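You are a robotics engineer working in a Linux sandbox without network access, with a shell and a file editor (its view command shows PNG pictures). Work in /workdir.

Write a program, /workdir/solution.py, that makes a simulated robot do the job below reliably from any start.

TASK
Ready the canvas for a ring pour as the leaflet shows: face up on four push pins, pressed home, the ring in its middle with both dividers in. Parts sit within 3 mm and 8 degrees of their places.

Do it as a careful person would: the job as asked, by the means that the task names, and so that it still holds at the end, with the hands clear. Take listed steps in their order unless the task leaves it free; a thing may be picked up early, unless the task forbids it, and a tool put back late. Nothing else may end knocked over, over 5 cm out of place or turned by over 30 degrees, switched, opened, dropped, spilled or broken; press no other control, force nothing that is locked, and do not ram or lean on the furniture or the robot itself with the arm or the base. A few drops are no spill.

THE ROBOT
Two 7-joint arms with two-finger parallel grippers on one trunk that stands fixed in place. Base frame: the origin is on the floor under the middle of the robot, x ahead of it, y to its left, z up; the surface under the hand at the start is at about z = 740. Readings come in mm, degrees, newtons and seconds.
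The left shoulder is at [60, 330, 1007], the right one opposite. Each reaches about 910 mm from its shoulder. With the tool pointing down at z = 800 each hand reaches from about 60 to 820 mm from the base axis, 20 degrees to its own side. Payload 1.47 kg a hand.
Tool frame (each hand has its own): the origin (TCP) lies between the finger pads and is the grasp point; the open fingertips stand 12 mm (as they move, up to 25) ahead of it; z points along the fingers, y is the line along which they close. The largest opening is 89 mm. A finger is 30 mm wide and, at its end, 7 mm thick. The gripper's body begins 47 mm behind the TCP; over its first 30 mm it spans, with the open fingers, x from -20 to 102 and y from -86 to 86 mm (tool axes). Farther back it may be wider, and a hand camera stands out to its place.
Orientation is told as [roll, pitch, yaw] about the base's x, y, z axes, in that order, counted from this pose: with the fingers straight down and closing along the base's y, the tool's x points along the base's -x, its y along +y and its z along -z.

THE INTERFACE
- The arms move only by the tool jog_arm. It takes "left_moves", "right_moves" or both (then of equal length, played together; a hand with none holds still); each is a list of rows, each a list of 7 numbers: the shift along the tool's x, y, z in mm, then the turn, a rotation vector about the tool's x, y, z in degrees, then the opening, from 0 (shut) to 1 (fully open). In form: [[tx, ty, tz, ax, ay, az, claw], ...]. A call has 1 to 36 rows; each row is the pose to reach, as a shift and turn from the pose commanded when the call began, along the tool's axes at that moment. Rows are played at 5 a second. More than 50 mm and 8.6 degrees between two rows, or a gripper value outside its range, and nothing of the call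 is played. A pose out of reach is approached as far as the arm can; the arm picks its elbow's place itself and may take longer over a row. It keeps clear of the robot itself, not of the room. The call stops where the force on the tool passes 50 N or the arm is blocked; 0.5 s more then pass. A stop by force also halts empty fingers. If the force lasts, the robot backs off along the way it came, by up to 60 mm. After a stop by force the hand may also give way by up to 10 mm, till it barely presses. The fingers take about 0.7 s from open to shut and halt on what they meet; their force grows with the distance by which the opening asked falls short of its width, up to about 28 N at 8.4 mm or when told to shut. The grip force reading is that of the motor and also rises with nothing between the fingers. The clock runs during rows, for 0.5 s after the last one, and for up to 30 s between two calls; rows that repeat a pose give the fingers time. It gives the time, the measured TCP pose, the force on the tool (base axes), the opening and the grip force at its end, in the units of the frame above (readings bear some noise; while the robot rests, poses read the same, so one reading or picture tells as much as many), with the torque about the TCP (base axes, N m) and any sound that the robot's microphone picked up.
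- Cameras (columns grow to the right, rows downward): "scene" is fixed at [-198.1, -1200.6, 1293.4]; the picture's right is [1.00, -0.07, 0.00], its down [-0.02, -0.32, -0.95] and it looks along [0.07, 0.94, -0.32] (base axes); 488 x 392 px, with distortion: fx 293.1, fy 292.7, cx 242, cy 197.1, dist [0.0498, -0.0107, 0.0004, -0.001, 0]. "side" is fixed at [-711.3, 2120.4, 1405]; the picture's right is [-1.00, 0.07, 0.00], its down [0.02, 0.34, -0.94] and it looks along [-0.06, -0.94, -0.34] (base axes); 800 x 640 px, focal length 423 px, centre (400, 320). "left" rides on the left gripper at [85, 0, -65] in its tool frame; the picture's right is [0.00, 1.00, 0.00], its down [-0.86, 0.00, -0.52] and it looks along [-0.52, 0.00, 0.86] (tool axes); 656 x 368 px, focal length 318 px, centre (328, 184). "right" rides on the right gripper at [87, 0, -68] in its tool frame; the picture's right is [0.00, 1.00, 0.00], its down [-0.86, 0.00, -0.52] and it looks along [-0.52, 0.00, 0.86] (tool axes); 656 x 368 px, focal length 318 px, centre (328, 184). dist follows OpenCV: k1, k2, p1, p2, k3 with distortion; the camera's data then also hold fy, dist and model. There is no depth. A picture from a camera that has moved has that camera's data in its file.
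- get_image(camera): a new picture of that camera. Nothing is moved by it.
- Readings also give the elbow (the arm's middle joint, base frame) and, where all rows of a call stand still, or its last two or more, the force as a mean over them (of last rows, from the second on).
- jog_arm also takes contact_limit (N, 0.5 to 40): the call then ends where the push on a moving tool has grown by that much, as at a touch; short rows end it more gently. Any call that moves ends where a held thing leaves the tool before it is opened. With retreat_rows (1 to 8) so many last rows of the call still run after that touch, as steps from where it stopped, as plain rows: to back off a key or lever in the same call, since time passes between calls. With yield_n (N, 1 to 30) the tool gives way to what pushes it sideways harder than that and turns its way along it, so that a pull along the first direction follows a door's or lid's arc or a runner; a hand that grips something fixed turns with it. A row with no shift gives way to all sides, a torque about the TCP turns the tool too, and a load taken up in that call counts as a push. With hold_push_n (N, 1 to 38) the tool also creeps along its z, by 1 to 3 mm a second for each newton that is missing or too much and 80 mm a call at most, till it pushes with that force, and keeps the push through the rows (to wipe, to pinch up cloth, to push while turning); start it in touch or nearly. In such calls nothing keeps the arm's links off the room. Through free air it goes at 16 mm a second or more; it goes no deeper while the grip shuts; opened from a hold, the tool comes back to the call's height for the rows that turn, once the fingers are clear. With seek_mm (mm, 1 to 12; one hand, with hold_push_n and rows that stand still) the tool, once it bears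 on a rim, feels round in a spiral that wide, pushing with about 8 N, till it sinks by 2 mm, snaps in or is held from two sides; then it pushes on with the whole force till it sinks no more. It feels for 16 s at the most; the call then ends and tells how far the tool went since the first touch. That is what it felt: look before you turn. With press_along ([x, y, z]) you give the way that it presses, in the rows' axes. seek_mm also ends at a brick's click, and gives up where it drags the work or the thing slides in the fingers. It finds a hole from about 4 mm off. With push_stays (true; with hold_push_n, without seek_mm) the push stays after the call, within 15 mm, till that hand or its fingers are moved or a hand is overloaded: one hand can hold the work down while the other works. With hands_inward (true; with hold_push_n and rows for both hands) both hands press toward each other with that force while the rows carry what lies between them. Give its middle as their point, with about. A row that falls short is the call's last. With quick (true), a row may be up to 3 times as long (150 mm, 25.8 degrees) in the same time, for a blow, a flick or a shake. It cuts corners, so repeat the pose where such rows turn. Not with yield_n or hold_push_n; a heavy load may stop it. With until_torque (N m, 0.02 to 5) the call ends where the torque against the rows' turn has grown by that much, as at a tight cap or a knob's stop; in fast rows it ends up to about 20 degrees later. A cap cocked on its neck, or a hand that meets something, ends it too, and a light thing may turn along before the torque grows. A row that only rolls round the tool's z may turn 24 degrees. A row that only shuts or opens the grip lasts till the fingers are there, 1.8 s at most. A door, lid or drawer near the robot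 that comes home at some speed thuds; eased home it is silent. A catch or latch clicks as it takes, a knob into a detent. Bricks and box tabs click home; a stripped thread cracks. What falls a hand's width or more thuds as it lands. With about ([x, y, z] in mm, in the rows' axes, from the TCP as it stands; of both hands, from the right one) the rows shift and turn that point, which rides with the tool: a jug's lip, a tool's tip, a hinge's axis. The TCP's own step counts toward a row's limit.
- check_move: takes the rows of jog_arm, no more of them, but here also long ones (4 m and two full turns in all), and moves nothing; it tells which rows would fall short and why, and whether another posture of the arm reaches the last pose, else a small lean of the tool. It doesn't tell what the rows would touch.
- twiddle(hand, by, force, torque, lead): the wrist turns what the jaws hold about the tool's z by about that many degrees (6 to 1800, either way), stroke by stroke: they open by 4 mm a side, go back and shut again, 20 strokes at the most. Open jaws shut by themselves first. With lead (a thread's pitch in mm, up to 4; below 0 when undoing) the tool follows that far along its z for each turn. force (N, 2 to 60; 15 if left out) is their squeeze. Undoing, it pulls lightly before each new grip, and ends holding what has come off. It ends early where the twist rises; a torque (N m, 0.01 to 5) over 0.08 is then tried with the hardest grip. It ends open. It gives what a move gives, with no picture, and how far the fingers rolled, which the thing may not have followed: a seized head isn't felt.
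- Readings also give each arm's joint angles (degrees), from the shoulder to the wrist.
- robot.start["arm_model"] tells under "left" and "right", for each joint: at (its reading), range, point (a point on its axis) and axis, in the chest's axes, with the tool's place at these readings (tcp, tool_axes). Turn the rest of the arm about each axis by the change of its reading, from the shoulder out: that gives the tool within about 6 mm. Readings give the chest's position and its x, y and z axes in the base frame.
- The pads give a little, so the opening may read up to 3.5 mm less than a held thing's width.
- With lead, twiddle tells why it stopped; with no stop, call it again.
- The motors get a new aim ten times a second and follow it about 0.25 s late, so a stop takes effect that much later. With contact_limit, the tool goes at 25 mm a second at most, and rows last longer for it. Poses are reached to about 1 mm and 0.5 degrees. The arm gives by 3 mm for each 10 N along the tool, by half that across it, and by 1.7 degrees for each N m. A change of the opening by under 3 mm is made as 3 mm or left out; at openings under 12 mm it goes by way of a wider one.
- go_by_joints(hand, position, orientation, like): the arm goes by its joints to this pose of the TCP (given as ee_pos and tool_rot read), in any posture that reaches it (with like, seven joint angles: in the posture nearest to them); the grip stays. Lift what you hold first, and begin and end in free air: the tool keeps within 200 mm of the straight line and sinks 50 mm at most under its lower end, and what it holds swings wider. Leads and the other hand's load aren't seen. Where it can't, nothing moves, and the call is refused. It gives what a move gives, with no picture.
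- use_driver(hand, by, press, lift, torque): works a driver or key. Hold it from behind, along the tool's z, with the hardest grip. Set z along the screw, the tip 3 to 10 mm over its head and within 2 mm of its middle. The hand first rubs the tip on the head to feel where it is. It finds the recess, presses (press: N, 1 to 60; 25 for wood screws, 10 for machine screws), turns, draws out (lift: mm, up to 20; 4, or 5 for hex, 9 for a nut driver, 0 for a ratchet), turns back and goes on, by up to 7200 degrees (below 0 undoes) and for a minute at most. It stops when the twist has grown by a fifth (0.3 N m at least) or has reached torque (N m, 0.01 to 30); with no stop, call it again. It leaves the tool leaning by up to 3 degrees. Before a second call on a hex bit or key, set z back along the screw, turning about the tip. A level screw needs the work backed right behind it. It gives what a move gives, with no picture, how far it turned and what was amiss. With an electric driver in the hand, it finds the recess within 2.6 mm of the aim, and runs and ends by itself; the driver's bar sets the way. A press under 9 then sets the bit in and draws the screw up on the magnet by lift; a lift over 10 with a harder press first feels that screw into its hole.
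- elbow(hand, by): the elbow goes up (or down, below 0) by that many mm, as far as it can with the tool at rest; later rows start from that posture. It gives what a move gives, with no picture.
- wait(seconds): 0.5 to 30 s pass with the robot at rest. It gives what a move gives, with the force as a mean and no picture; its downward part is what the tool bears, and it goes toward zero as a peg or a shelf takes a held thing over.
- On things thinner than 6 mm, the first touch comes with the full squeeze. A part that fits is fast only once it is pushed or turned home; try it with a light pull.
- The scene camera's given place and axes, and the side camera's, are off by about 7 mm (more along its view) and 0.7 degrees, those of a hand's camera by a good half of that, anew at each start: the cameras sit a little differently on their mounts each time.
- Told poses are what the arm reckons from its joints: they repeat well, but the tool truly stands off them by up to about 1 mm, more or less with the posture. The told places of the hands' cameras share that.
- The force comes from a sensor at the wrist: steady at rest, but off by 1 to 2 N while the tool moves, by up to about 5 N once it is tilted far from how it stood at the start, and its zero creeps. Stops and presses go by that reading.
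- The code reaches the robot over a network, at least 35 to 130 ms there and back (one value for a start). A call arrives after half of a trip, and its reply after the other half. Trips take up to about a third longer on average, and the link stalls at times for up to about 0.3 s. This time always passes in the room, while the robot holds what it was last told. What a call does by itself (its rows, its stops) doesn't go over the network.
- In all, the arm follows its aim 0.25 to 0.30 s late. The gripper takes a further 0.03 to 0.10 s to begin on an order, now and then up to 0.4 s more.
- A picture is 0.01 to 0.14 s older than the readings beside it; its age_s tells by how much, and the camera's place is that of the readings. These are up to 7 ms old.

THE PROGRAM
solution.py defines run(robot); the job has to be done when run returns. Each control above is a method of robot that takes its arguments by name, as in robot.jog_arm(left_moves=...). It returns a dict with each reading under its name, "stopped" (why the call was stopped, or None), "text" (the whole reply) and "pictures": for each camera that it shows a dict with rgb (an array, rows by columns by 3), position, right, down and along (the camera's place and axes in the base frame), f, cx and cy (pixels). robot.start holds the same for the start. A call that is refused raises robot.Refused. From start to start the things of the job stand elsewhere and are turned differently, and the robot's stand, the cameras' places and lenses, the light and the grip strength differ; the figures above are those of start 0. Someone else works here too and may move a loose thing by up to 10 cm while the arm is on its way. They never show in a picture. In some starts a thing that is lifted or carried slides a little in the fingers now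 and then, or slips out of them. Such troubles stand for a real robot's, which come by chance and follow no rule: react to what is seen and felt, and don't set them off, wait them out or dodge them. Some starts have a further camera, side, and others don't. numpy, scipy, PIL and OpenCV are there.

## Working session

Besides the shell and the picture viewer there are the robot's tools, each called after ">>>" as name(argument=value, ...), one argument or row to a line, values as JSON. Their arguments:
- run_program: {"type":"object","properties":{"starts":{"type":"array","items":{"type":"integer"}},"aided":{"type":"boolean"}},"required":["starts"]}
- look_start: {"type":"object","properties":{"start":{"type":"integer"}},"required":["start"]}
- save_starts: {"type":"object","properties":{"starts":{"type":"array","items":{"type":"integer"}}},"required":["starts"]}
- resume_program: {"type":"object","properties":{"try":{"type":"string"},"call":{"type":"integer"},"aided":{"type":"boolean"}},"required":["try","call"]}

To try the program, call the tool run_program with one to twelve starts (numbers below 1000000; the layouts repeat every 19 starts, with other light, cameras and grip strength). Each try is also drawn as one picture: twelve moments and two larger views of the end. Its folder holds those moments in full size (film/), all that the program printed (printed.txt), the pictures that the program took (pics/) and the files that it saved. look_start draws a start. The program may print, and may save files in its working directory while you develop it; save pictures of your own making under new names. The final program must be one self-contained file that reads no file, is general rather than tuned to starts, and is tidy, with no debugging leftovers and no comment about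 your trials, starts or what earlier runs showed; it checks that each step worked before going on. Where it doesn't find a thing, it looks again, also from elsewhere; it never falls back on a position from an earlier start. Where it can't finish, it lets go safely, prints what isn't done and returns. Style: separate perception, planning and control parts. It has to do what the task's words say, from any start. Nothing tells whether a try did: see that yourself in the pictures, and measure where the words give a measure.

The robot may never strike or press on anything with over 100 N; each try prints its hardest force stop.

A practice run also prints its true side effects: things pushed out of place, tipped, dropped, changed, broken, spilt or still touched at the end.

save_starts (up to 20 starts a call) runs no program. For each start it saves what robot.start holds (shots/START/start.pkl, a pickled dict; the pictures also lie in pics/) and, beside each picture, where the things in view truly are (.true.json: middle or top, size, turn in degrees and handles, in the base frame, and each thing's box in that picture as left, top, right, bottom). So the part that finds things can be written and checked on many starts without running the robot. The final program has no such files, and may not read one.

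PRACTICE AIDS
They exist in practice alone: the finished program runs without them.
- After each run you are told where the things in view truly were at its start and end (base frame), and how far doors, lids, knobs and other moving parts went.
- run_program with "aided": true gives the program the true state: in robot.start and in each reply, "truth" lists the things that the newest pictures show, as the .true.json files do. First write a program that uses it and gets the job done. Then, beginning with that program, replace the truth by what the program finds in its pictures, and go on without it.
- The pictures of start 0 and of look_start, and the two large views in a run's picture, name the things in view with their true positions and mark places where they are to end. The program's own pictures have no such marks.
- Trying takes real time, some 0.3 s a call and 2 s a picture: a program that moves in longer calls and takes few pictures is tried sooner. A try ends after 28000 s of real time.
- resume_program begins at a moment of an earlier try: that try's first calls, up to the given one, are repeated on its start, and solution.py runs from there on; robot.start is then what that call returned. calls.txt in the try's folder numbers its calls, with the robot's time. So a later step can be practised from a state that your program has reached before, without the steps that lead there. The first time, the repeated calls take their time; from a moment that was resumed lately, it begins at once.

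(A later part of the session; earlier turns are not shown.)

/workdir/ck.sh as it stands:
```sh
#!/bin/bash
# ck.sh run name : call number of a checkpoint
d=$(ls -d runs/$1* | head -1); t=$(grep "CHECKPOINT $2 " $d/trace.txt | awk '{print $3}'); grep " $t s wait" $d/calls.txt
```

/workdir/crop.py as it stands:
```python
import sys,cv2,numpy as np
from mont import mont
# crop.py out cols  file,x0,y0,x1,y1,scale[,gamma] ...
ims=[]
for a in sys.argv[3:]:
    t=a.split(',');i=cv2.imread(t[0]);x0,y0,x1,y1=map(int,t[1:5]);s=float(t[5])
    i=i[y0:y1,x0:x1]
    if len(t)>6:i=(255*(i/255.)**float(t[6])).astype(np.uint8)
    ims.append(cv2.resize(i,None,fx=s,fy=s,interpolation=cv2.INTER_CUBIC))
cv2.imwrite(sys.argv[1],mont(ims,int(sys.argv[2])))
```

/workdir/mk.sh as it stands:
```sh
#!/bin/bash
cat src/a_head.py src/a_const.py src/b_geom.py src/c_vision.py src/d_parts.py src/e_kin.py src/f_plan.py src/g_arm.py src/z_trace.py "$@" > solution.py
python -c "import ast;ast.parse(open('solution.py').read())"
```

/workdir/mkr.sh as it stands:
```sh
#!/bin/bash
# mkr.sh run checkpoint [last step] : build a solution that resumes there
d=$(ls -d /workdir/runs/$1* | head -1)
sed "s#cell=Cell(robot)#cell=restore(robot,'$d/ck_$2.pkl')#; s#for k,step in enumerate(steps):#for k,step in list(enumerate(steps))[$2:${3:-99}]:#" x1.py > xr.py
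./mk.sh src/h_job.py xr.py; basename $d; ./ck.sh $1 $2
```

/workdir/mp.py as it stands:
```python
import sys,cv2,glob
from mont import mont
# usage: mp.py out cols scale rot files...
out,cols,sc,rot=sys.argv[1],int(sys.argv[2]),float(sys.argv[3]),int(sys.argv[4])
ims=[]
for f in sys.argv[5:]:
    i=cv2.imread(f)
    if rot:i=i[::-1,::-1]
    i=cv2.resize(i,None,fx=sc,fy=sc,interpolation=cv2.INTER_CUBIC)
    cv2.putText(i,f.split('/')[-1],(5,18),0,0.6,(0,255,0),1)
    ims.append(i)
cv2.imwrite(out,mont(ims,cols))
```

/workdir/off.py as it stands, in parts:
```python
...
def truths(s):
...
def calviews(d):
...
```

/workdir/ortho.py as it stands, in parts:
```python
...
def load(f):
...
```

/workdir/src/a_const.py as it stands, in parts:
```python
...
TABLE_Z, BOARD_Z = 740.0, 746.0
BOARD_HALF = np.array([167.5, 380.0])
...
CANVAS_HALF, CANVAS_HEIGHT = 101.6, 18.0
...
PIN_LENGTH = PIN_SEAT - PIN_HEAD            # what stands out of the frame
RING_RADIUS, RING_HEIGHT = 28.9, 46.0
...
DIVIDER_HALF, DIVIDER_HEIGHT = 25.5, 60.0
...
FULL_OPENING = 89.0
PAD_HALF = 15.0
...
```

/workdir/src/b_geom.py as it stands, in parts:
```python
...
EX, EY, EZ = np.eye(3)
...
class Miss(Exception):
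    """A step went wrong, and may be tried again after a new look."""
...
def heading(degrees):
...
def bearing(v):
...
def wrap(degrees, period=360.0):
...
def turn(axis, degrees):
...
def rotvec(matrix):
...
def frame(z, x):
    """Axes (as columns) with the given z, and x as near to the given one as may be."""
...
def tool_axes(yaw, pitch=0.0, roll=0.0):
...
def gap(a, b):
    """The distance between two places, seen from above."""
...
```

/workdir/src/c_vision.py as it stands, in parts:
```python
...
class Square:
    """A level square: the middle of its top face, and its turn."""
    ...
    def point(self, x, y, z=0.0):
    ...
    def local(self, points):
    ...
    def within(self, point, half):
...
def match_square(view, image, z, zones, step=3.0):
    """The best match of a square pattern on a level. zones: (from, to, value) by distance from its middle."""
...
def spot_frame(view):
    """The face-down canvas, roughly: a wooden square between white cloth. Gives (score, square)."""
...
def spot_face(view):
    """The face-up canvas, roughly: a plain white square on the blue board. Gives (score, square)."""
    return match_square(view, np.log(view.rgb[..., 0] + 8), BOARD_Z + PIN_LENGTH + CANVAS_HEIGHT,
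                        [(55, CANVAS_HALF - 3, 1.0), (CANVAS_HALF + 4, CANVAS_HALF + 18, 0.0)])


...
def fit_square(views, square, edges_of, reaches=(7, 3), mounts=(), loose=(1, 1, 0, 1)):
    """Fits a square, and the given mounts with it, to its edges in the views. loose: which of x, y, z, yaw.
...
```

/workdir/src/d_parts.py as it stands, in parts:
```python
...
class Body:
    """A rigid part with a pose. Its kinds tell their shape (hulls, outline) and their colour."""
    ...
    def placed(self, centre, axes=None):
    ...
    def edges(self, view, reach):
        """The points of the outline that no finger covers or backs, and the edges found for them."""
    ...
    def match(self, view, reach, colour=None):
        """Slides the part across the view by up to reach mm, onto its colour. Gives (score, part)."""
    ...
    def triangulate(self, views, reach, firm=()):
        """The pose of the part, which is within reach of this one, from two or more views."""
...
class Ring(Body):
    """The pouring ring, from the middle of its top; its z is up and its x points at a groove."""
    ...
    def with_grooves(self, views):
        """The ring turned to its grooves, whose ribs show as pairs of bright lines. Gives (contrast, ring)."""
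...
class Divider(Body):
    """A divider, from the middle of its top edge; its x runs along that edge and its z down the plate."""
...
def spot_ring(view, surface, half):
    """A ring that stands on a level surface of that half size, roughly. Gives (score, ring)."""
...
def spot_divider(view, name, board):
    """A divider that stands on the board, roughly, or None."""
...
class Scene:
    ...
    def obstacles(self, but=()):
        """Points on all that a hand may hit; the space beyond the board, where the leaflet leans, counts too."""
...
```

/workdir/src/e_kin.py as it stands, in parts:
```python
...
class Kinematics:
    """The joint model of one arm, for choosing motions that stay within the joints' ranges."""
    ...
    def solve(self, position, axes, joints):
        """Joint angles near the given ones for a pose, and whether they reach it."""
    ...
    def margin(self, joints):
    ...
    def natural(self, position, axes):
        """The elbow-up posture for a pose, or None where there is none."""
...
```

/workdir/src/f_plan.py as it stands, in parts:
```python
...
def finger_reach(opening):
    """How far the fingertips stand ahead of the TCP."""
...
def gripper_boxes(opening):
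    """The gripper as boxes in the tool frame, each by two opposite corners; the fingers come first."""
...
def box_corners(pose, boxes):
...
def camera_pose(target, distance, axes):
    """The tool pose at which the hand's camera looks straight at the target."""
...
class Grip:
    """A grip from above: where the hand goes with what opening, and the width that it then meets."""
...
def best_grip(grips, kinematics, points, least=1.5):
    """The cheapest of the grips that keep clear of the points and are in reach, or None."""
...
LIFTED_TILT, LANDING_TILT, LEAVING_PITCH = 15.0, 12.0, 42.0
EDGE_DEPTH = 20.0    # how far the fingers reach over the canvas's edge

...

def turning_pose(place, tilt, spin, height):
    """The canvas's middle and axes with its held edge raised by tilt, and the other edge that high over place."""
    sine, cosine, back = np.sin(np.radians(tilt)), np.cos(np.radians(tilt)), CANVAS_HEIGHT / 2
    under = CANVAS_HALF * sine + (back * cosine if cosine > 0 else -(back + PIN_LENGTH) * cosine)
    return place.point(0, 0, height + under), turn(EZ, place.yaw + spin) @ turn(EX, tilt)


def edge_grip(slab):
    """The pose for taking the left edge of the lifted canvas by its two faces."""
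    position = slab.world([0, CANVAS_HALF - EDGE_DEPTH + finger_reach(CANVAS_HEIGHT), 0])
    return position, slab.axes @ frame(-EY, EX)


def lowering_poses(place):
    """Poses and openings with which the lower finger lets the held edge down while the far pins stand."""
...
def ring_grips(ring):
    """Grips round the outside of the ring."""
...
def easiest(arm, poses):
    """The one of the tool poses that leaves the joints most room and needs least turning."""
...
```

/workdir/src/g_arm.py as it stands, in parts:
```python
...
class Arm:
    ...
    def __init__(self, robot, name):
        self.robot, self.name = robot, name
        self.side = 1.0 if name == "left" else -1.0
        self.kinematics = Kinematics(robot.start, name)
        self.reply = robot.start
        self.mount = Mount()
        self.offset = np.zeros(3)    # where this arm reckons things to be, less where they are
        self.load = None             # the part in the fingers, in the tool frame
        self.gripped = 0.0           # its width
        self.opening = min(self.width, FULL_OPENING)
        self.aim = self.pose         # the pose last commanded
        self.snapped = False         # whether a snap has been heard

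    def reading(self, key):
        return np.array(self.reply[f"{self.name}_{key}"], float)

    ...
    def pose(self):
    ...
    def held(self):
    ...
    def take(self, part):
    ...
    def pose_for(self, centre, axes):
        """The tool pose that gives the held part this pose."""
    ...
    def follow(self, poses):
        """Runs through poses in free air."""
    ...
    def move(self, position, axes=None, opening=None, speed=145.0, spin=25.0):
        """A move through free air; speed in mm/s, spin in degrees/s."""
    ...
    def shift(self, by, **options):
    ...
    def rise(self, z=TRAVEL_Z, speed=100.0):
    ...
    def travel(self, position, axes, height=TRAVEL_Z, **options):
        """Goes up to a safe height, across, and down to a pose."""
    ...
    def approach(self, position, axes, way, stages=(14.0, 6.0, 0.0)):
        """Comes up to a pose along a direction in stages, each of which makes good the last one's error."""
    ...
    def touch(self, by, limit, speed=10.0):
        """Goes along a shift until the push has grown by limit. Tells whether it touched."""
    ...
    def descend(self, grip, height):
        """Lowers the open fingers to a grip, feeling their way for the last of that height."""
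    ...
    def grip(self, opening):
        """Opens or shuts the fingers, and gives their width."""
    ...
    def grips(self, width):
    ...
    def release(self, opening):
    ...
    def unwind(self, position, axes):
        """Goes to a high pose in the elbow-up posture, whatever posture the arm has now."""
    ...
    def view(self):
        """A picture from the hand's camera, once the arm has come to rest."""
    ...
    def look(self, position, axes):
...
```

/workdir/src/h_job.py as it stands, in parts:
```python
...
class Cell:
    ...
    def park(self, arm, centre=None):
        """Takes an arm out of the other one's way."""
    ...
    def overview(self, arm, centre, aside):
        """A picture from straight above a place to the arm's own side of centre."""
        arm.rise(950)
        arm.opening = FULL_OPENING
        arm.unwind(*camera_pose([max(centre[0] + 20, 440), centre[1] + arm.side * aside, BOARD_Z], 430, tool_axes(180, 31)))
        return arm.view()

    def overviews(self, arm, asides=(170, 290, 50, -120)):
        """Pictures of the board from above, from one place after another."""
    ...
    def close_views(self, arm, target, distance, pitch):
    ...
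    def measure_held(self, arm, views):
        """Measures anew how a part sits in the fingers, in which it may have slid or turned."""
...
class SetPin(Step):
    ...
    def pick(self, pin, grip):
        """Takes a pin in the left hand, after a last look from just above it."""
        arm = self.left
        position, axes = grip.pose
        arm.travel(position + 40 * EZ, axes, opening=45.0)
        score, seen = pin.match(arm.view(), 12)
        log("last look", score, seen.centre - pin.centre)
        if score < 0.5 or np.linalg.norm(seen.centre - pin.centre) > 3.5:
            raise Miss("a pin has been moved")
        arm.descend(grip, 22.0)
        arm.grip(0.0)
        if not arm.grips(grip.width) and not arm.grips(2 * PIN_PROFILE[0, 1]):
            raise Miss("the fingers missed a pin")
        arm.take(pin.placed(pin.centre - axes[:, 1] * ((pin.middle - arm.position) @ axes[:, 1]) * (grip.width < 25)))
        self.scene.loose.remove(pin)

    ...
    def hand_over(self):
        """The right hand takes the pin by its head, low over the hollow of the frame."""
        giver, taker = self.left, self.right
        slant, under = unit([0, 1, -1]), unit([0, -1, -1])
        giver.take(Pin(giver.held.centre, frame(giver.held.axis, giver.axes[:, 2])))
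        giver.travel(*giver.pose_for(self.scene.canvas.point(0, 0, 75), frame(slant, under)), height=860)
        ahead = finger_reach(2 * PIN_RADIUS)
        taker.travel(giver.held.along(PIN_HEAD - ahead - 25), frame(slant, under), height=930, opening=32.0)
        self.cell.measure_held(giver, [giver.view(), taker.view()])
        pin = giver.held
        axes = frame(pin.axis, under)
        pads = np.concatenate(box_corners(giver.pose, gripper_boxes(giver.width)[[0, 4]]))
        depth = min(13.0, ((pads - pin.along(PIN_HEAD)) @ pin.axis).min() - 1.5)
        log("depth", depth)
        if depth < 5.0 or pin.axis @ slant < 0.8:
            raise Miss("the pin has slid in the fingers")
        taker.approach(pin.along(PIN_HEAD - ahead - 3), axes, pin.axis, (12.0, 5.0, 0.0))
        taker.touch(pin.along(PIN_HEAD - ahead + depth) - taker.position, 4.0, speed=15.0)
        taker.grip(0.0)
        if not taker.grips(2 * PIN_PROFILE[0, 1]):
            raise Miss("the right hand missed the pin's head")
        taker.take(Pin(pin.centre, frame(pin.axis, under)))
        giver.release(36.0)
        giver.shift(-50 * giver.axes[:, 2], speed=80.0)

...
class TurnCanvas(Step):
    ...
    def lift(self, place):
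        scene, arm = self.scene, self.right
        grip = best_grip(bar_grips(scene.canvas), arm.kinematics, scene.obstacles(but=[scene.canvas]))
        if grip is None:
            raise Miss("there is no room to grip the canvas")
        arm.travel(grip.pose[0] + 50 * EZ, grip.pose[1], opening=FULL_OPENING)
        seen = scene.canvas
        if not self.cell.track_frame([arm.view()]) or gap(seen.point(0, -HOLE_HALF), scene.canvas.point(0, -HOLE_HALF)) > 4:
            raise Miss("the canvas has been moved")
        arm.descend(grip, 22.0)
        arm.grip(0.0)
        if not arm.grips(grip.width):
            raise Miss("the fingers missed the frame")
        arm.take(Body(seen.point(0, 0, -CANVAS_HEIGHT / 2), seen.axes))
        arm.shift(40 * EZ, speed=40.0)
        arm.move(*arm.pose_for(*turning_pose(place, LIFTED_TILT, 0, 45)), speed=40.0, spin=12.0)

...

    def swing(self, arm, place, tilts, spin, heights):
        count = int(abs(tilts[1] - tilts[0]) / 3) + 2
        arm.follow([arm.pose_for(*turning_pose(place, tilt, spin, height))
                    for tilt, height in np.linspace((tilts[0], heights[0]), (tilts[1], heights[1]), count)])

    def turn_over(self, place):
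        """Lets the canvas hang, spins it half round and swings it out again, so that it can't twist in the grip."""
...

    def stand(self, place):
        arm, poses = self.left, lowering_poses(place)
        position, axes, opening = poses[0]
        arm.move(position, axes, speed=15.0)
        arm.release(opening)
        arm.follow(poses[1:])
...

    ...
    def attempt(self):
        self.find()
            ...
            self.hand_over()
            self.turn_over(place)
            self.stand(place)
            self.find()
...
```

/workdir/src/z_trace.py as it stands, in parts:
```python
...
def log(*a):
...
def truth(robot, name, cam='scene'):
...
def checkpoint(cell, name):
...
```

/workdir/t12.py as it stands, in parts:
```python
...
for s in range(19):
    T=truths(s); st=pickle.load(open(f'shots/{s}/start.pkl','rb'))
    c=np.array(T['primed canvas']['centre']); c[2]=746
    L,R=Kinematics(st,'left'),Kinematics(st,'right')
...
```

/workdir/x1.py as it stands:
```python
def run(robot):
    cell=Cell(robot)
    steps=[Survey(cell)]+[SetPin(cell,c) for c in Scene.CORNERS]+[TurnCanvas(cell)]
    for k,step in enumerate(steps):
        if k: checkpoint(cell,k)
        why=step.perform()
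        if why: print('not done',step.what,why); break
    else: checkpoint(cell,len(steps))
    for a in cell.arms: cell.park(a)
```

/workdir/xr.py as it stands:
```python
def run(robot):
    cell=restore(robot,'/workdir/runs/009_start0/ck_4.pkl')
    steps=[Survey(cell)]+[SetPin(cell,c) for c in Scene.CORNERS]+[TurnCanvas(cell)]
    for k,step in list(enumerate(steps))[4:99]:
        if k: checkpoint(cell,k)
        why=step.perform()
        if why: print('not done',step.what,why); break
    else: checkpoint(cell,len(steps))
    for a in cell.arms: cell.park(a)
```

View /workdir/runs/010_start0/film.png

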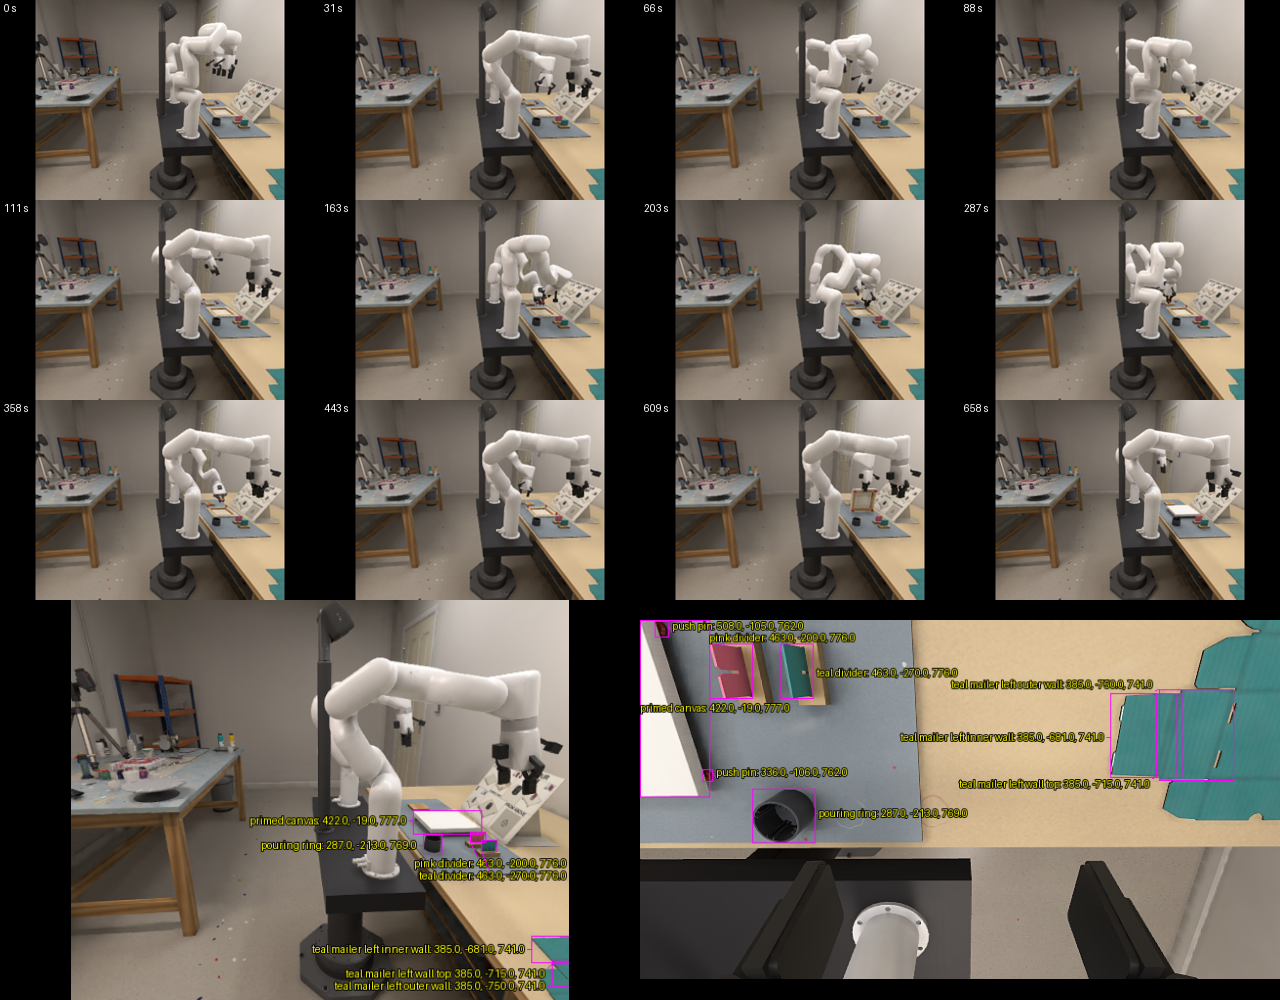

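```bash
cd /workdir; cat > t14.py <<'E'
from off import *
def ease(x): x=np.clip(x,0,1); return x*x*(3-2*x)
for sign in (1,-1):
  for t0,t1 in ((50,130),(60,140),(70,150),(45,150),(30,150),(80,160)):
    out=[]
    for s in (0,1,6,8,11,18):
        T=truths(s); st=pickle.load(open(f'shots/{s}/start.pkl','rb'))
        c=np.array(T['primed canvas']['centre']); c[2]=746; place=Square(c,0)
        L=Kinematics(st,'left')
        poses=[edge_grip(Body(*turning_pose(place,t,sign*180*np.clip((t-t0)/(t1-t0),0,1),20))) for t in np.linspace(15,168,70)]
        poses+=[p[:2] for p in lowering_poses(place)]
        q=L.natural(*poses[0]); Q=[]
        for p in poses: q,ok=L.solve(*p,q); Q.append(q)
        Q=np.array(Q)
        out.append(f"{min(L.margin(q) for q in Q):4.0f} q7 {Q[:,6].min():4.0f} {Q[:,6].max():4.0f} q4 {Q[:,3].max():4.0f} q5 {Q[:,4].min():4.0f} {Q[:,4].max():4.0f}|")
    print(sign,t0,t1,*out)
E
python t14.py; P=runs/010_start0/pics; python mp.py v/a.png 2 1.3 0 $P/396_right.png $P/407_left.png $P/430_right.png $P/433_right.png
```

```text
1 50 130   10 q7  -71  165 q4  146 q5   -5   90|   18 q7  -67  157 q4  144 q5   -2   74|    2 q7  -61  173 q4  119 q5    1  104|    3 q7  -70  172 q4  142 q5   -9   99|   -2 q7  -65  177 q4  126 q5   -2  111|   18 q7  -67  157 q4  144 q5   -2   74|
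1 60 140   21 q7  -71  154 q4  144 q5   -3   90|   28 q7  -67  147 q4  136 q5   -1   74|  -77 q7  -61  205 q4  118 q5   -0   97|   17 q7  -70  158 q4  142 q5   -4   99|   12 q7  -65  163 q4  126 q5    4  111|   28 q7  -67  147 q4  136 q5   -2   74|
1 70 150   31 q7  -71  144 q4  144 q5   -2   90|   36 q7  -67  139 q4  135 q5   -3   74|    5 q7  -61  170 q4  121 q5   -0   97|   27 q7  -70  148 q4  142 q5   -2  100|    6 q7  -65  169 q4  126 q5   -1  105|   36 q7  -67  139 q4  135 q5   -3   74|
1 45 150   22 q7  -71  153 q4  148 q5   -5   90|   29 q7  -67  146 q4  145 q5   -3   74|  -77 q7  -61  198 q4  119 q5   -1   97|   18 q7  -70  157 q4  143 q5   -8   99|   16 q7  -65  159 q4  126 q5   -1  109|   29 q7  -67  146 q4  145 q5   -3   74|
1 30 150   10 q7  -71  165 q4  155 q5  -14   90|   21 q7  -67  154 q4  154 q5   -8   74|   16 q7  -61  159 q4  128 q5   -4  102|    6 q7  -70  169 q4  150 q5  -18   99|   15 q7  -65  160 q4  132 q5   -8  110|   21 q7  -67  154 q4  154 q5   -8   74|
1 80 160   37 q7  -71  137 q4  144 q5   -4   90|   42 q7  -67  133 q4  135 q5   -6   74|  -77 q7  -61  191 q4  118 q5   -0   97|   34 q7  -70  141 q4  142 q5   -3  100|    8 q7  -65  167 q4  128 q5    1  105|   42 q7  -67  133 q4  135 q5   -6   74|
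-1 50 130  -77 q7 -252  -15 q4  147 q5   -4  101|  -76 q7 -251  -25 q4  144 q5   -1   85|  -69 q7 -244   -5 q4  119 q5   -7   97|  -76 q7 -251   -9 q4  143 q5   -6  106|  -75 q7 -250   -2 q4  126 q5   -9  105|  -76 q7 -251  -25 q4  144 q5   -1   85|
-1 60 140  -34 q7 -209    2 q4  157 q5  -10   90|  -49 q7 -224  -10 q4  155 q5   -5   74|  -69 q7 -244   11 q4  126 q5  -14   97|  -45 q7 -220    9 q4  151 q5  -14   99|  -74 q7 -249   17 q4  130 q5  -17  105|  -49 q7 -224  -10 q4  155 q5   -5   74|
-1 70 150    1 q7 -174   19 q4  166 q5  -40   90|  -18 q7 -193    5 q4  165 q5  -16   74|  -31 q7 -206   26 q4  135 q5  -28   97|   12 q7 -156   27 q4  159 q5  -62   99|   14 q7 -153   32 q4  141 q5  -52  105|  -18 q7 -193    5 q4  165 q5  -16   74|
-1 45 150  -15 q7 -190  -19 q4  164 q5  -14   90|  -34 q7 -209  -28 q4  160 q5   -4   74|  -69 q7 -244   -8 q4  130 q5  -14   97|   -8 q7 -183  -13 q4  159 q5  -21   99|  -75 q7 -250   -5 q4  134 q5  -18  105|  -34 q7 -209  -28 q4  160 q5   -4   74|
-1 30 150  -21 q7 -196  -32 q4  162 q5   -8   90|  -42 q7 -217  -39 q4  157 q5   -2   74|  -69 q7 -244  -19 q4  128 q5   -8   97|  -18 q7 -193  -27 q4  157 q5  -12   99|  -73 q7 -248  -18 q4  132 q5  -12  105|  -42 q7 -217  -39 q4  157 q5   -2   74|
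-1 80 160   13 q7  -89   32 q4  168 q5 -119   90|    5 q7 -168   18 q4  170 q5  -83   74|  -85 q7  -61   93 q4  128 q5 -260   97|  -82 q7  -70  130 q4  152 q5 -257   99|  -99 q7  -65  137 q4  134 q5 -274  105|    5 q7 -168   18 q4  170 q5  -88   74|
```

View /workdir/v/a.png

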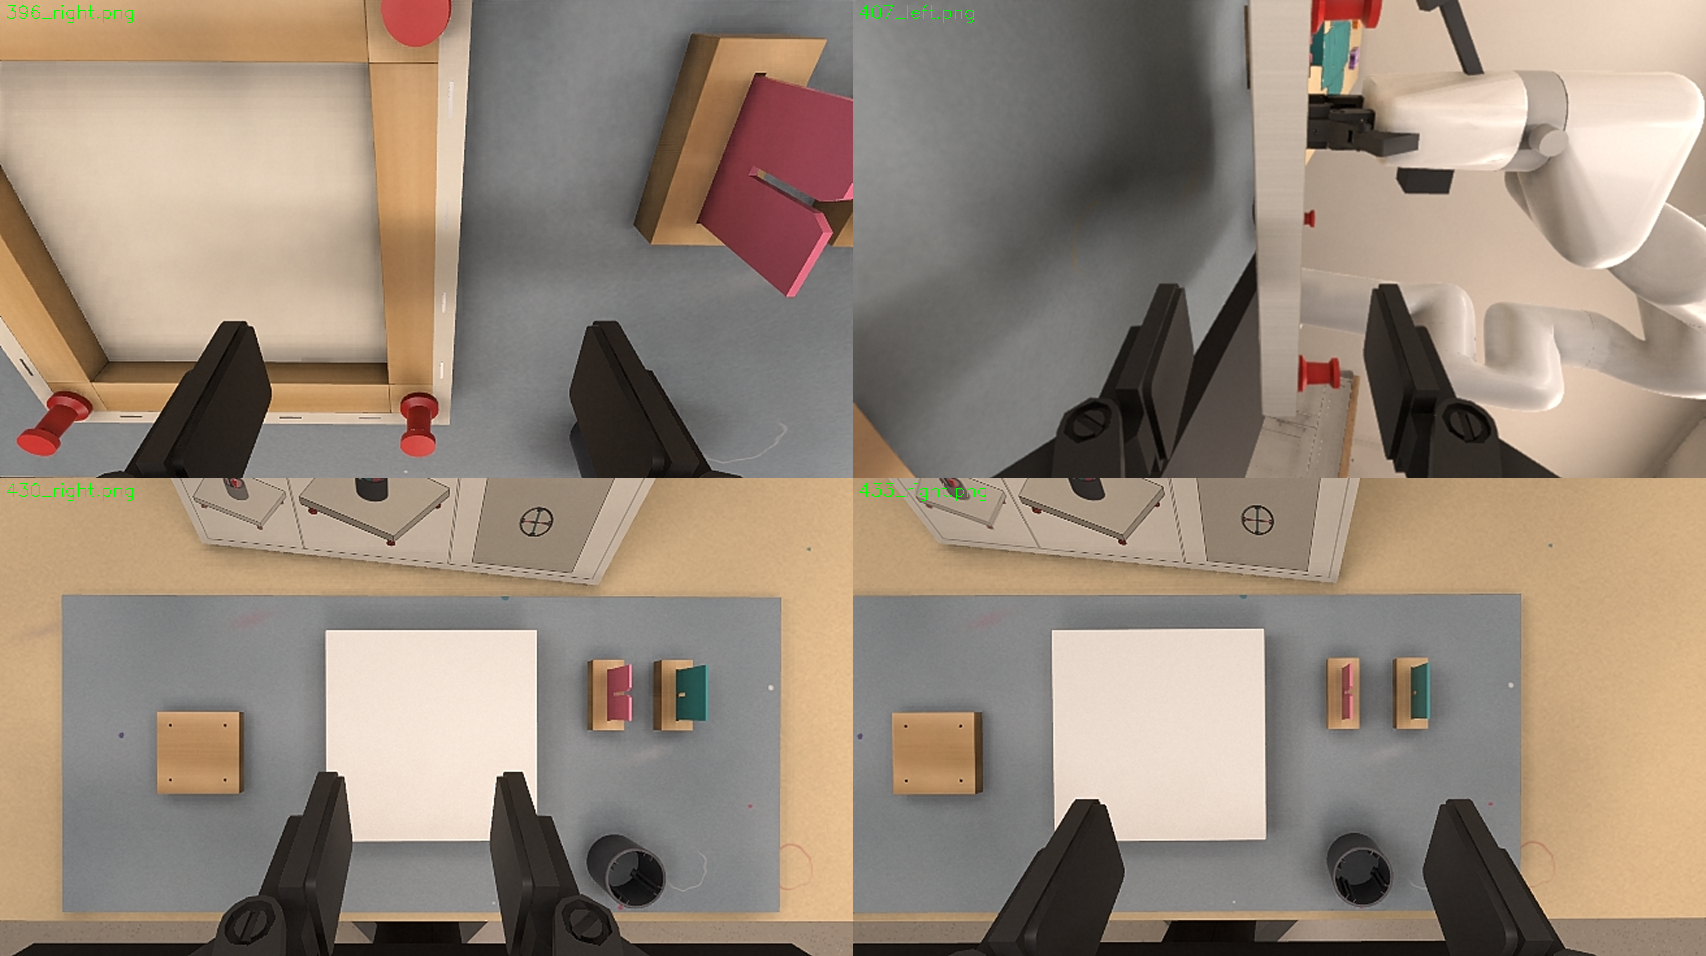

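```bash
cd /workdir; cat > t14.py <<'E'
from off import *
def path(place,t0,t1,drift,n=70):
    out=[]
    for t in np.linspace(15,168,n):
        sp=180*np.clip((t-t0)/(t1-t0),0,1)
        c,a=turning_pose(place,t,sp,20)
        out.append(edge_grip(Body(c+np.sin(np.radians(sp))*np.array(drift),a)))
    return out
for s in (0,1,3,5,6,8,9,10,11,18):
    T=truths(s); st=pickle.load(open(f'shots/{s}/start.pkl','rb'))
    c=np.array(T['primed canvas']['centre']); c[2]=746; place=Square(c,0)
    L=Kinematics(st,'left'); out=[]
    for drift in ((0,0,0),(-40,30,0)):
      for t0,t1 in ((70,150),(80,160),(90,165),(75,166),(60,166)):
        poses=path(place,t0,t1,drift)+[p[:2] for p in lowering_poses(place)]
        out.append(L.follow(poses,L.natural(*poses[0]))[1])
    print(s,c,np.round(out))
E
python t14.py
```

```text
0 [422. -10. 746.] [31. 37. 37. 37. 35. 33. 37. 37. 37. 37.]
1 [472.  90. 746.] [36. 42. 44. 42. 39. 38. 45. 46. 46. 42.]
3 [465. -21. 746.] [  30.   36. -360.   36.   34.   32.   40.   43.   41.   37.]
5 [472. -60. 746.] [  28. -360. -360. -360.   31.   30.   37. -360.   38.   35.]
6 [ 516. -128.  746.] [-360. -360. -360. -360. -360. -360. -360. -360. -360. -360.]
8 [414. -71. 746.] [  27.   34. -360.   35.   32.   29.   38.   39.   39.   35.]
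9 [513.  -3. 746.] [  31. -360. -360. -360. -360.   33.   39. -360.   40.   37.]
10 [ 466. -101.  746.] [  25. -360. -360. -360. -360.   28.   35. -360.   36.   33.]
11 [ 463. -163.  746.] [-360. -360. -360. -360. -360.   24. -360. -360. -360.   28.]
18 [472.  90. 746.] [36. 42. 44. 42. 39. 38. 45. 46. 46. 42.]
```

```bash
cd /workdir; python - <<'E'
s=open('src/f_plan.py').read()
a=s.index('def turning_pose('); b=s.index('def edge_grip(')
s=s[:a]+'''def turning_pose(place, tilt, roll, height):
    """The canvas's middle and axes, left edge raised by tilt and rolled, its lowest corner that high over place."""
    axes = place.axes @ turn(EX, tilt) @ turn(EY, roll)
    box = [[-CANVAS_HALF, -CANVAS_HALF, -CANVAS_HEIGHT / 2], [CANVAS_HALF, CANVAS_HALF, CANVAS_HEIGHT / 2 + PIN_LENGTH]]
    return place.point(0, 0, height - box_corners((0.0, axes), np.array([box]))[0][:, 2].min()), axes


def turning_path(place):
    """The canvas's poses as it is turned over. It hangs steeply while on edge, so that it can't twist in the grip."""
    shares = (1 - np.cos(np.linspace(0, np.pi, 72))) / 2
    return [turning_pose(place, LIFTED_TILT + (LANDING_TILT - LIFTED_TILT) * share + 55 * np.sin(np.pi * share),
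                         180 * share, np.interp(share, (0, 0.15, 1), (LIFTED_HEIGHT, 20, 12))) for share in shares]


'''+s[b:]
s=s.replace("EDGE_DEPTH = 20.0    #","LIFTED_HEIGHT = 40.0\nEDGE_DEPTH = 20.0    #")
open('src/f_plan.py','w').write(s)
s=open('src/h_job.py').read()
a=s.index('    def swing('); b=s.index('    def stand(')
s=s[:a]+s[b:]
s=s.replace("            self.turn_over(place)\n","            self.left.follow([self.left.pose_for(*pose) for pose in turning_path(place)])\n")
s=s.replace("turning_pose(place, LIFTED_TILT, 0, 45)","turning_path(place)[0]")
s=s.replace("        taker.view()\n","")
s=s.replace('''        arm.opening = FULL_OPENING
        arm.unwind(*camera_pose([max''','''        arm.opening = FULL_OPENING
        arm.unwind(*camera_pose([max''')
open('src/h_job.py','w').write(s)
s=open('src/g_arm.py').read()
s=s.replace('''            self.aim = self.pose
        except self.robot.Refused as why:
            log("refused", why)
            self.move(position, axes)
''','''            self.aim = self.pose
        except self.robot.Refused as why:
            log("refused", why)
        self.move(position, axes)
''')
open('src/g_arm.py','w').write(s)
s=open('src/c_vision.py').read()
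s=s.replace('''    return match_square(view, np.log(view.rgb[..., 0] + 8), BOARD_Z + PIN_LENGTH + CANVAS_HEIGHT,
''','''    shade = np.log(np.maximum(view.grey, np.percentile(view.grey, 40)) + 8)
    return match_square(view, shade, BOARD_Z + PIN_LENGTH + CANVAS_HEIGHT,
''')
open('src/c_vision.py','w').write(s)
E
cat > t14.py <<'E'
from off import *
for s in (0,1,3,5,6,8,9,10,11,18):
    T=truths(s); st=pickle.load(open(f'shots/{s}/start.pkl','rb'))
    c=np.array(T['primed canvas']['centre']); c[2]=746; place=Square(c,0)
    L=Kinematics(st,'left')
    poses=[edge_grip(Body(*p)) for p in turning_path(place)]+[p[:2] for p in lowering_poses(place)]
    q=L.natural(*poses[0]); Q=[]
    for p in poses: q,ok=L.solve(*p,q); Q.append(q); assert ok
    Q=np.array(Q); print(s,min(L.margin(q) for q in Q),Q.min(0),Q.max(0))
print(max(np.linalg.norm(a[0]-b[0]) for a,b in zip(poses,poses[1:])),max(np.linalg.norm(rotvec(a[1]@b[1].T)) for a,b in zip(poses,poses[1:])))
print([int(min(b[:,2].min() for b in box_corners(p,gripper_boxes(18)))) for p in poses[:72:4]])
V,c=calviews('runs/010_start0')
for k in (392,430,433): print(spot_face(V[k])[0],spot_frame(V[k])[0])
E
python t14.py; python crop.py v/a.png 2 runs/010_start0/pics/433_right.png,360,260,430,345,9,0.6 runs/010_start0/pics/396_right.png,480,20,656,235,4
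```

```text
0 37.064937170215046 [  6.6  -13.2  -12.67 126.54  25.37  45.13 -67.99] [ 23.79  24.9   13.05 143.94  90.38  79.92 128.4 ]
1 46.66303931358911 [ -9.66  -9.2   -8.53 124.46  25.6   53.8  -65.06] [  7.79  30.84   9.89 134.34  75.37  85.7  125.32]
3 45.81198146952258 [  8.43  -4.73  -6.91 117.93  23.05  46.87 -64.55] [ 24.35  29.3    6.43 135.19  91.14  80.06 128.94]
5 42.26135254692784 [ 13.83  -0.61  -6.73 112.43  21.96  45.26 -63.45] [ 31.78  30.63   2.87 132.24  96.35  78.17 132.74]
6 35.88473696645599 [ 14.1   12.25 -10.39  93.63  23.68  45.06 -58.73] [ 44.98  37.23   4.08 119.22 102.32  74.52 139.12]
8 38.29593864499304 [ 18.2   -9.17 -10.41 121.42  22.36  41.33 -67.59] [ 32.55  25.03   9.66 142.7  100.53  77.16 135.98]
9 43.339893305710945 [  3.04   2.48  -8.13 110.05  23.03  51.07 -60.69] [ 25.44  34.42   1.03 125.82  88.03  81.92 131.66]
10 37.97152203196143 [ 18.38   1.93  -6.97 108.34  21.24  42.79 -63.37] [ 38.75  31.01   1.06 131.04 102.01  75.88 137.03]
11 32.25339694675759 [ 23.04   7.64  -7.47  99.13  21.31  39.23 -62.67] [ 49.3   33.03   2.44 126.51 109.46  72.02 142.75]
18 46.69831997813287 [ -9.66  -9.16  -8.48 124.42  25.58  53.81 -65.03] [  7.8   30.89   9.84 134.3   75.34  85.71 125.29]
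14.029880541743946 4.223393229385467
[797, 804, 823, 853, 891, 923, 946, 959, 964, 964, 964, 959, 945, 920, 877, 835, 802, 783]
0.6060338616371155 0.8238486051559448
0.8311102390289307 0.3770165741443634
0.9101858139038086 0.3864196240901947
```

View /workdir/v/a.png

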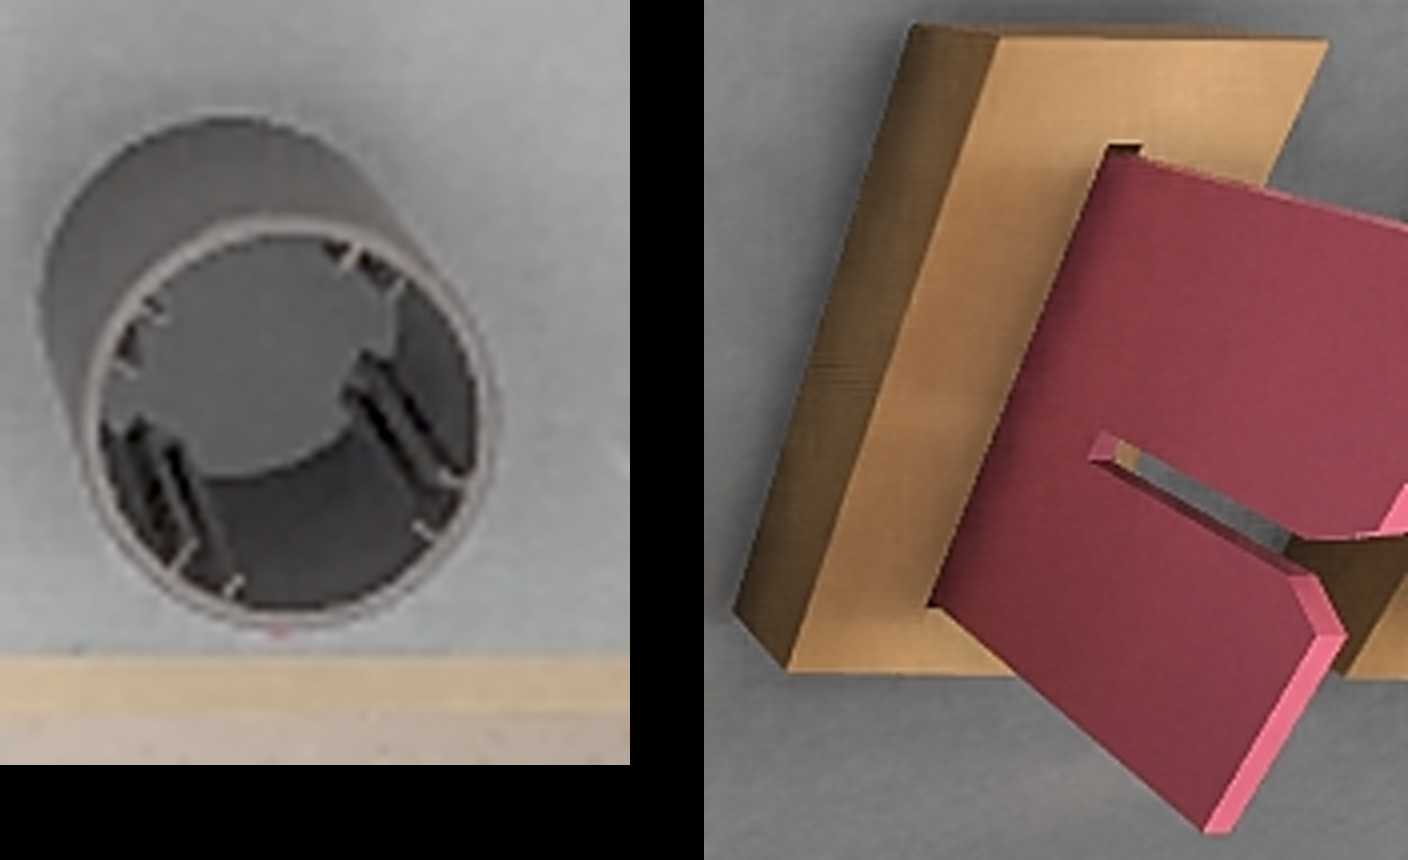

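```bash
cd /workdir; cat >> src/f_plan.py <<'E'
def divider_grips(plate):
    """Grips on a divider's top edge; the teal one's is off its middle, where the pink one will cross it."""
    aside = 0.0 if plate.name == "pink" else PAD_HALF + 4.0
    way = plate.axes[:, 0] * np.sign(plate.axes[0, 0])
    return [Grip((plate.centre + aside * way + (finger_reach(2) - 11.5) * EZ, frame(-EZ, way)), opening, 2.0, 0.1 * (22 - opening))
            for opening in (22.0, 14.0)]


E
cat >> src/h_job.py <<'E'
class RingStep(Step):
    """What the steps on the face-up canvas have in common."""

    def measure_ring(self, views, ring):
        ring = ring.triangulate(views, 8, firm=(2, *Ring.UPRIGHT))
        contrast, turned = ring.with_grooves(views)
        log("ring", ring.centre, round(ring.support, 2), "grooves", round(contrast, 2), bearing(turned.axes[:, 0]))
        if ring.support < 0.35:
            raise Miss("the ring couldn't be measured")
        return turned

    def inspect(self):
        """Measures the canvas and the ring on it from straight above. Gives the views."""
        scene, arm = self.scene, self.right
        self.cell.park(self.left)
        arm.rise(950)
        arm.opening = FULL_OPENING
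        views = [arm.look(*camera_pose(scene.canvas.centre, 270, tool_axes(yaw, 31))) for yaw in (180, 90)]
        canvas, share = fit_square(views, scene.canvas, face_edges, (8, 4, 3))
        log("face", canvas.centre, canvas.yaw, share)
        score, ring = spot_ring(views[0], canvas, CANVAS_HALF - 15)
        log("ring on face", score, ring.centre)
        if share < 0.5 or score < 0.45:
            raise Miss("the ring wasn't seen on the canvas")
        scene.canvas, scene.ring = canvas, self.measure_ring(views, ring)
        return views

    def ring_error(self):
        """How far the ring is off the canvas's middle, and turned from its edges."""
        ring, canvas = self.scene.ring, self.scene.canvas
        error = gap(ring.centre, canvas.centre), abs(wrap(bearing(ring.axes[:, 0]) - canvas.yaw, 90))
        log("ring error", canvas.local(ring.centre), error)
        return error


class SetRing(RingStep):
    """Stands the ring in the middle of the canvas, its grooves square to the edges."""

    what = "standing the ring in the canvas's middle"

    def find(self):
        scene = self.scene
        for view in self.cell.overviews(self.right):
            score, ring = max(spot_ring(view, scene.board, BOARD_HALF + 10), spot_ring(view, scene.canvas, CANVAS_HALF - 15),
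                              key=lambda match: match[0])
            log("ring", score, ring.centre)
            if score > 0.45:
                break
        else:
            raise Miss("the ring wasn't found")
        scene.ring = ring
        scene.ring = self.measure_ring(self.cell.close_views(self.right, ring.centre, 190, 25), ring)

    def pick(self):
        scene, arm, ring = self.scene, self.right, self.scene.ring
        grip = best_grip(ring_grips(ring), arm.kinematics, scene.obstacles(but=[ring]))
        if grip is None:
            raise Miss("there is no room to grip the ring")
        arm.travel(grip.pose[0] + 60 * EZ, grip.pose[1], height=950, opening=FULL_OPENING)
        score, seen = ring.match(arm.view(), 12)
        log("last look", score, seen.centre - ring.centre)
        if score < 0.3 or np.linalg.norm(seen.centre - ring.centre) > 5:
            raise Miss("the ring has been moved")
        arm.descend(grip, 32.0)
        arm.grip(0.0)
        if not arm.grips(grip.width):
            raise Miss("the fingers missed the ring")
        arm.take(ring.placed(ring.centre - arm.axes[:, 1] * ((ring.centre - arm.position) @ arm.axes[:, 1])))
        scene.ring = None

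    def set_down(self, arm):
        scene, canvas = self.scene, self.scene.canvas
        position, axes = easiest(arm, [arm.pose_for(canvas.point(0, 0, RING_HEIGHT), turn(EZ, canvas.yaw + 90 * k))
                                       for k in range(4)])
        from_canvas = canvas.within(arm.position, CANVAS_HALF)
        arm.travel(position + 10 * EZ, axes, height=position[2] + (10 if from_canvas else 35), speed=80.0)
        arm.approach(position + 4 * EZ, axes, -EZ, (3.0, 0.0))
        arm.touch(-14 * EZ, 2.0)
        scene.ring = arm.held
        arm.release(2 * RING_RADIUS + 12)
        arm.shift(50 * EZ, speed=60.0)

    def attempt(self):
        self.find()
        for tolerance in (1.2, 1.5, 2.0):
            self.pick()
            self.set_down(self.right)
            self.inspect()
            off, turned = self.ring_error()
            if off < tolerance and turned < 2.5 * tolerance:
                return
        raise Miss("the ring didn't come to stand in the middle")


class SetDivider(RingStep):
    """Takes a divider from its stand and lowers it into a pair of the ring's grooves."""

    def __init__(self, cell, name, yaw):
        super().__init__(cell)
        self.name, self.yaw = name, yaw    # yaw: the way that it is to run across the canvas
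        self.what = f"putting the {name} divider in"

    def find(self):
        scene = self.scene
        plate = next(filter(None, (spot_divider(view, self.name, scene.board)
                                   for view in self.cell.overviews(self.right, (110, 330, 0)))), None)
        if plate is None:
            raise Miss(f"the {self.name} divider wasn't found")
        views = [self.right.look(*camera_pose(plate.centre, 210, tool_axes(yaw, 0))) for yaw in (130, 230)]
        scene.dividers[self.name] = plate = plate.triangulate(views, 10)
        log("plate", plate.centre, plate.axes[:, 0], plate.axes[:, 2], plate.support)
        if plate.support < 0.4:
            raise Miss(f"the {self.name} divider couldn't be measured")
        return plate

    def pick(self, plate):
        scene, arm = self.scene, self.right
        grip = best_grip(divider_grips(plate), arm.kinematics, scene.obstacles(but=[plate]))
        if grip is None:
            raise Miss("there is no room to grip a divider")
        arm.travel(grip.pose[0] + 35 * EZ, grip.pose[1], height=930, opening=grip.opening)
        arm.descend(grip, 18.0)
        arm.grip(0.0)
        centre = plate.centre - arm.axes[:, 1] * ((plate.centre - arm.position) @ arm.axes[:, 1])
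        arm.take(Divider(self.name, centre, frame(arm.axes[:, 2], arm.axes[:, 0])))
        del scene.dividers[self.name]
        arm.shift(25 * EZ, speed=25.0)

    def over_ring(self, height):
        """The right hand's pose that has the divider's lower edge that high over the canvas, in line with its grooves."""
        ring, yaw = self.scene.ring, self.scene.canvas.yaw + self.yaw
        yaw += wrap(bearing(ring.axes[:, 0]) - yaw, 90)
        return self.right.pose_for(ring.centre + (DIVIDER_HEIGHT - RING_HEIGHT + height) * EZ, frame(-EZ, heading(yaw)))

    def attempt(self):
        scene, arm, watcher = self.scene, self.right, self.left
        self.pick(self.find())
        position, axes = self.over_ring(70)
        arm.travel(position, axes, height=position[2], speed=100.0)
        for yaw in (-90, -60, -30, 0):
            watcher.travel(*camera_pose(scene.ring.centre + 20 * EZ, 200, tool_axes(yaw, -30)), height=950, opening=FULL_OPENING)
            views = [arm.view(), watcher.view()]
            self.cell.measure_held(arm, views)
            self.measure_ring(views, scene.ring)
        checkpoint(self.cell, 'over')
        arm.approach(*self.over_ring(RING_HEIGHT + 2), -EZ, (7.0, 3.0, 0.0))
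        views = [arm.view(), watcher.view()]
        arm.touch(-52 * EZ, 3.0)
        log("bottom", arm.held.centre[2] - DIVIDER_HEIGHT - scene.canvas.centre[2])
        views = [arm.view(), watcher.view()]
        truth(arm.robot, 'i', 'left')
        arm.release(16.0)
        arm.shift(40 * EZ)
        self.inspect()
        self.ring_error()


E
sed -i 's/\[TurnCanvas(cell)\]/[TurnCanvas(cell),SetRing(cell),SetDivider(cell,"pink",-90),SetDivider(cell,"teal",0)]/' x1.py; ./mkr.sh 010 5 8
```

```text
010_start0
339 553.1 s wait
```

>>> resume_program(
  try="010_start0",
  call=339,
  aided=true,
)

```text
start 0: the program crashed; ended at 786 s after 115 calls; force stops 1, the hardest at 55 N; side effects: pour pink is still touched; picture: runs/011_start0/film.png
truly, at the start (base frame, mm): primed canvas middle [422.0, -10.0, 755.0], turned -90.0 degrees; pouring ring middle [287.0, -213.0, 769.0], turned 61.0 degrees; pink divider middle [463.0, -200.0, 776.0], turned 0.0 degrees; teal divider middle [463.0, -270.0, 776.0], turned 0.0 degrees; push pin middle [330.0, 211.0, 755.0], turned -171.0 degrees; push pin middle [494.0, 264.0, 755.0], turned 45.0 degrees; push pin middle [484.0, 211.0, 755.0], turned -32.0 degrees; push pin middle [390.0, 345.0, 755.0], turned 27.0 degrees; canvas work board middle [400.0, -10.0, 751.0], turned -90.0 degrees; leaflet middle [697.0, 4.0, 873.0], turned -96.0 degrees
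truly, at the end (base frame, mm): primed canvas middle [421.0, -16.0, 777.0], turned -90.0 degrees; pouring ring middle [422.0, -17.0, 809.0], turned 89.0 degrees; pink divider middle [416.0, -37.0, 881.0], turned -89.0 degrees; teal divider middle [463.0, -270.0, 776.0], turned 0.0 degrees; canvas work board middle [400.0, -10.0, 751.0], turned -90.0 degrees; leaflet middle [697.0, 4.0, 873.0], turned -96.0 degrees
truly, parts that move: teal mailer left inner wall turns from 90 (shut) to 0 (open) degrees: 0 at the start, 0 to 0 on the way, 0 at the end; teal mailer left wall top turns from 90 (shut) to 0 (open) degrees: 0 at the start, 0 to 0 on the way, 0 at the end; teal mailer left outer wall turns from 90 (shut) to 0 (open) degrees: -0 at the start, -0 to -0 on the way, -0 at the end
MISS 774.3 760.4 the left hand was stopped on its way
Traceback (most recent call last):
  File "solution.py", line 1405, in perform
    return self.attempt()
           ~~~~~~~~~~~~^^
  File "solution.py", line 1864, in attempt
    watcher.travel(*camera_pose(scene.ring.centre + 20 * EZ, 200, tool_axes(yaw, -30)), height=950, opening=FULL_OPENING)
    ~~~~~~~~~~~~~~^^^^^^^^^^^^^^^^^^^^^^^^^^^^^^^^^^^^^^^^^^^^^^^^^^^^^^^^^^^^^^^^^^^^^^^^^^^^^^^^^^^^^^^^^^^^^^^^^^^^^^^
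  File "solution.py", line 1173, in travel
    self.move(at_height(position, height), axes, **options)
    ~~~~~~~~~^^^^^^^^^^^^^^^^^^^^^^^^^^^^^^^^^^^^^^^^^^^^^^
  File "solution.py", line 1160, in move
    self.follow(self.route(position, self.aim[1] if axes is None else axes, speed, spin))
    ~~~~~~~~~~~^^^^^^^^^^^^^^^^^^^^^^^^^^^^^^^^^^^^^^^^^^^^^^^^^^^^^^^^^^^^^^^^^^^^^^^^^^
  File "solution.py", line 1138, in follow
    raise Miss(f"the {self.name} hand was stopped on its way")
<run_path>.Miss: the left hand was stopped on its way

During handling of the above exception, another exception occurred:

Traceback (most recent call last):
  File "solution.py", line 1886, in run
    why=step.perform()
  File "solution.py", line 1409, in perform
    self.recover()
    ~~~~~~~~~~~~^^
  File "solution.py", line 1392, in recover
    self.set_down(arm)
    ~~~~~~~~~~~~~^^^^^
  File "solution.py", line 1384, in set_down
    raise NotImplementedError
NotImplementedError
```

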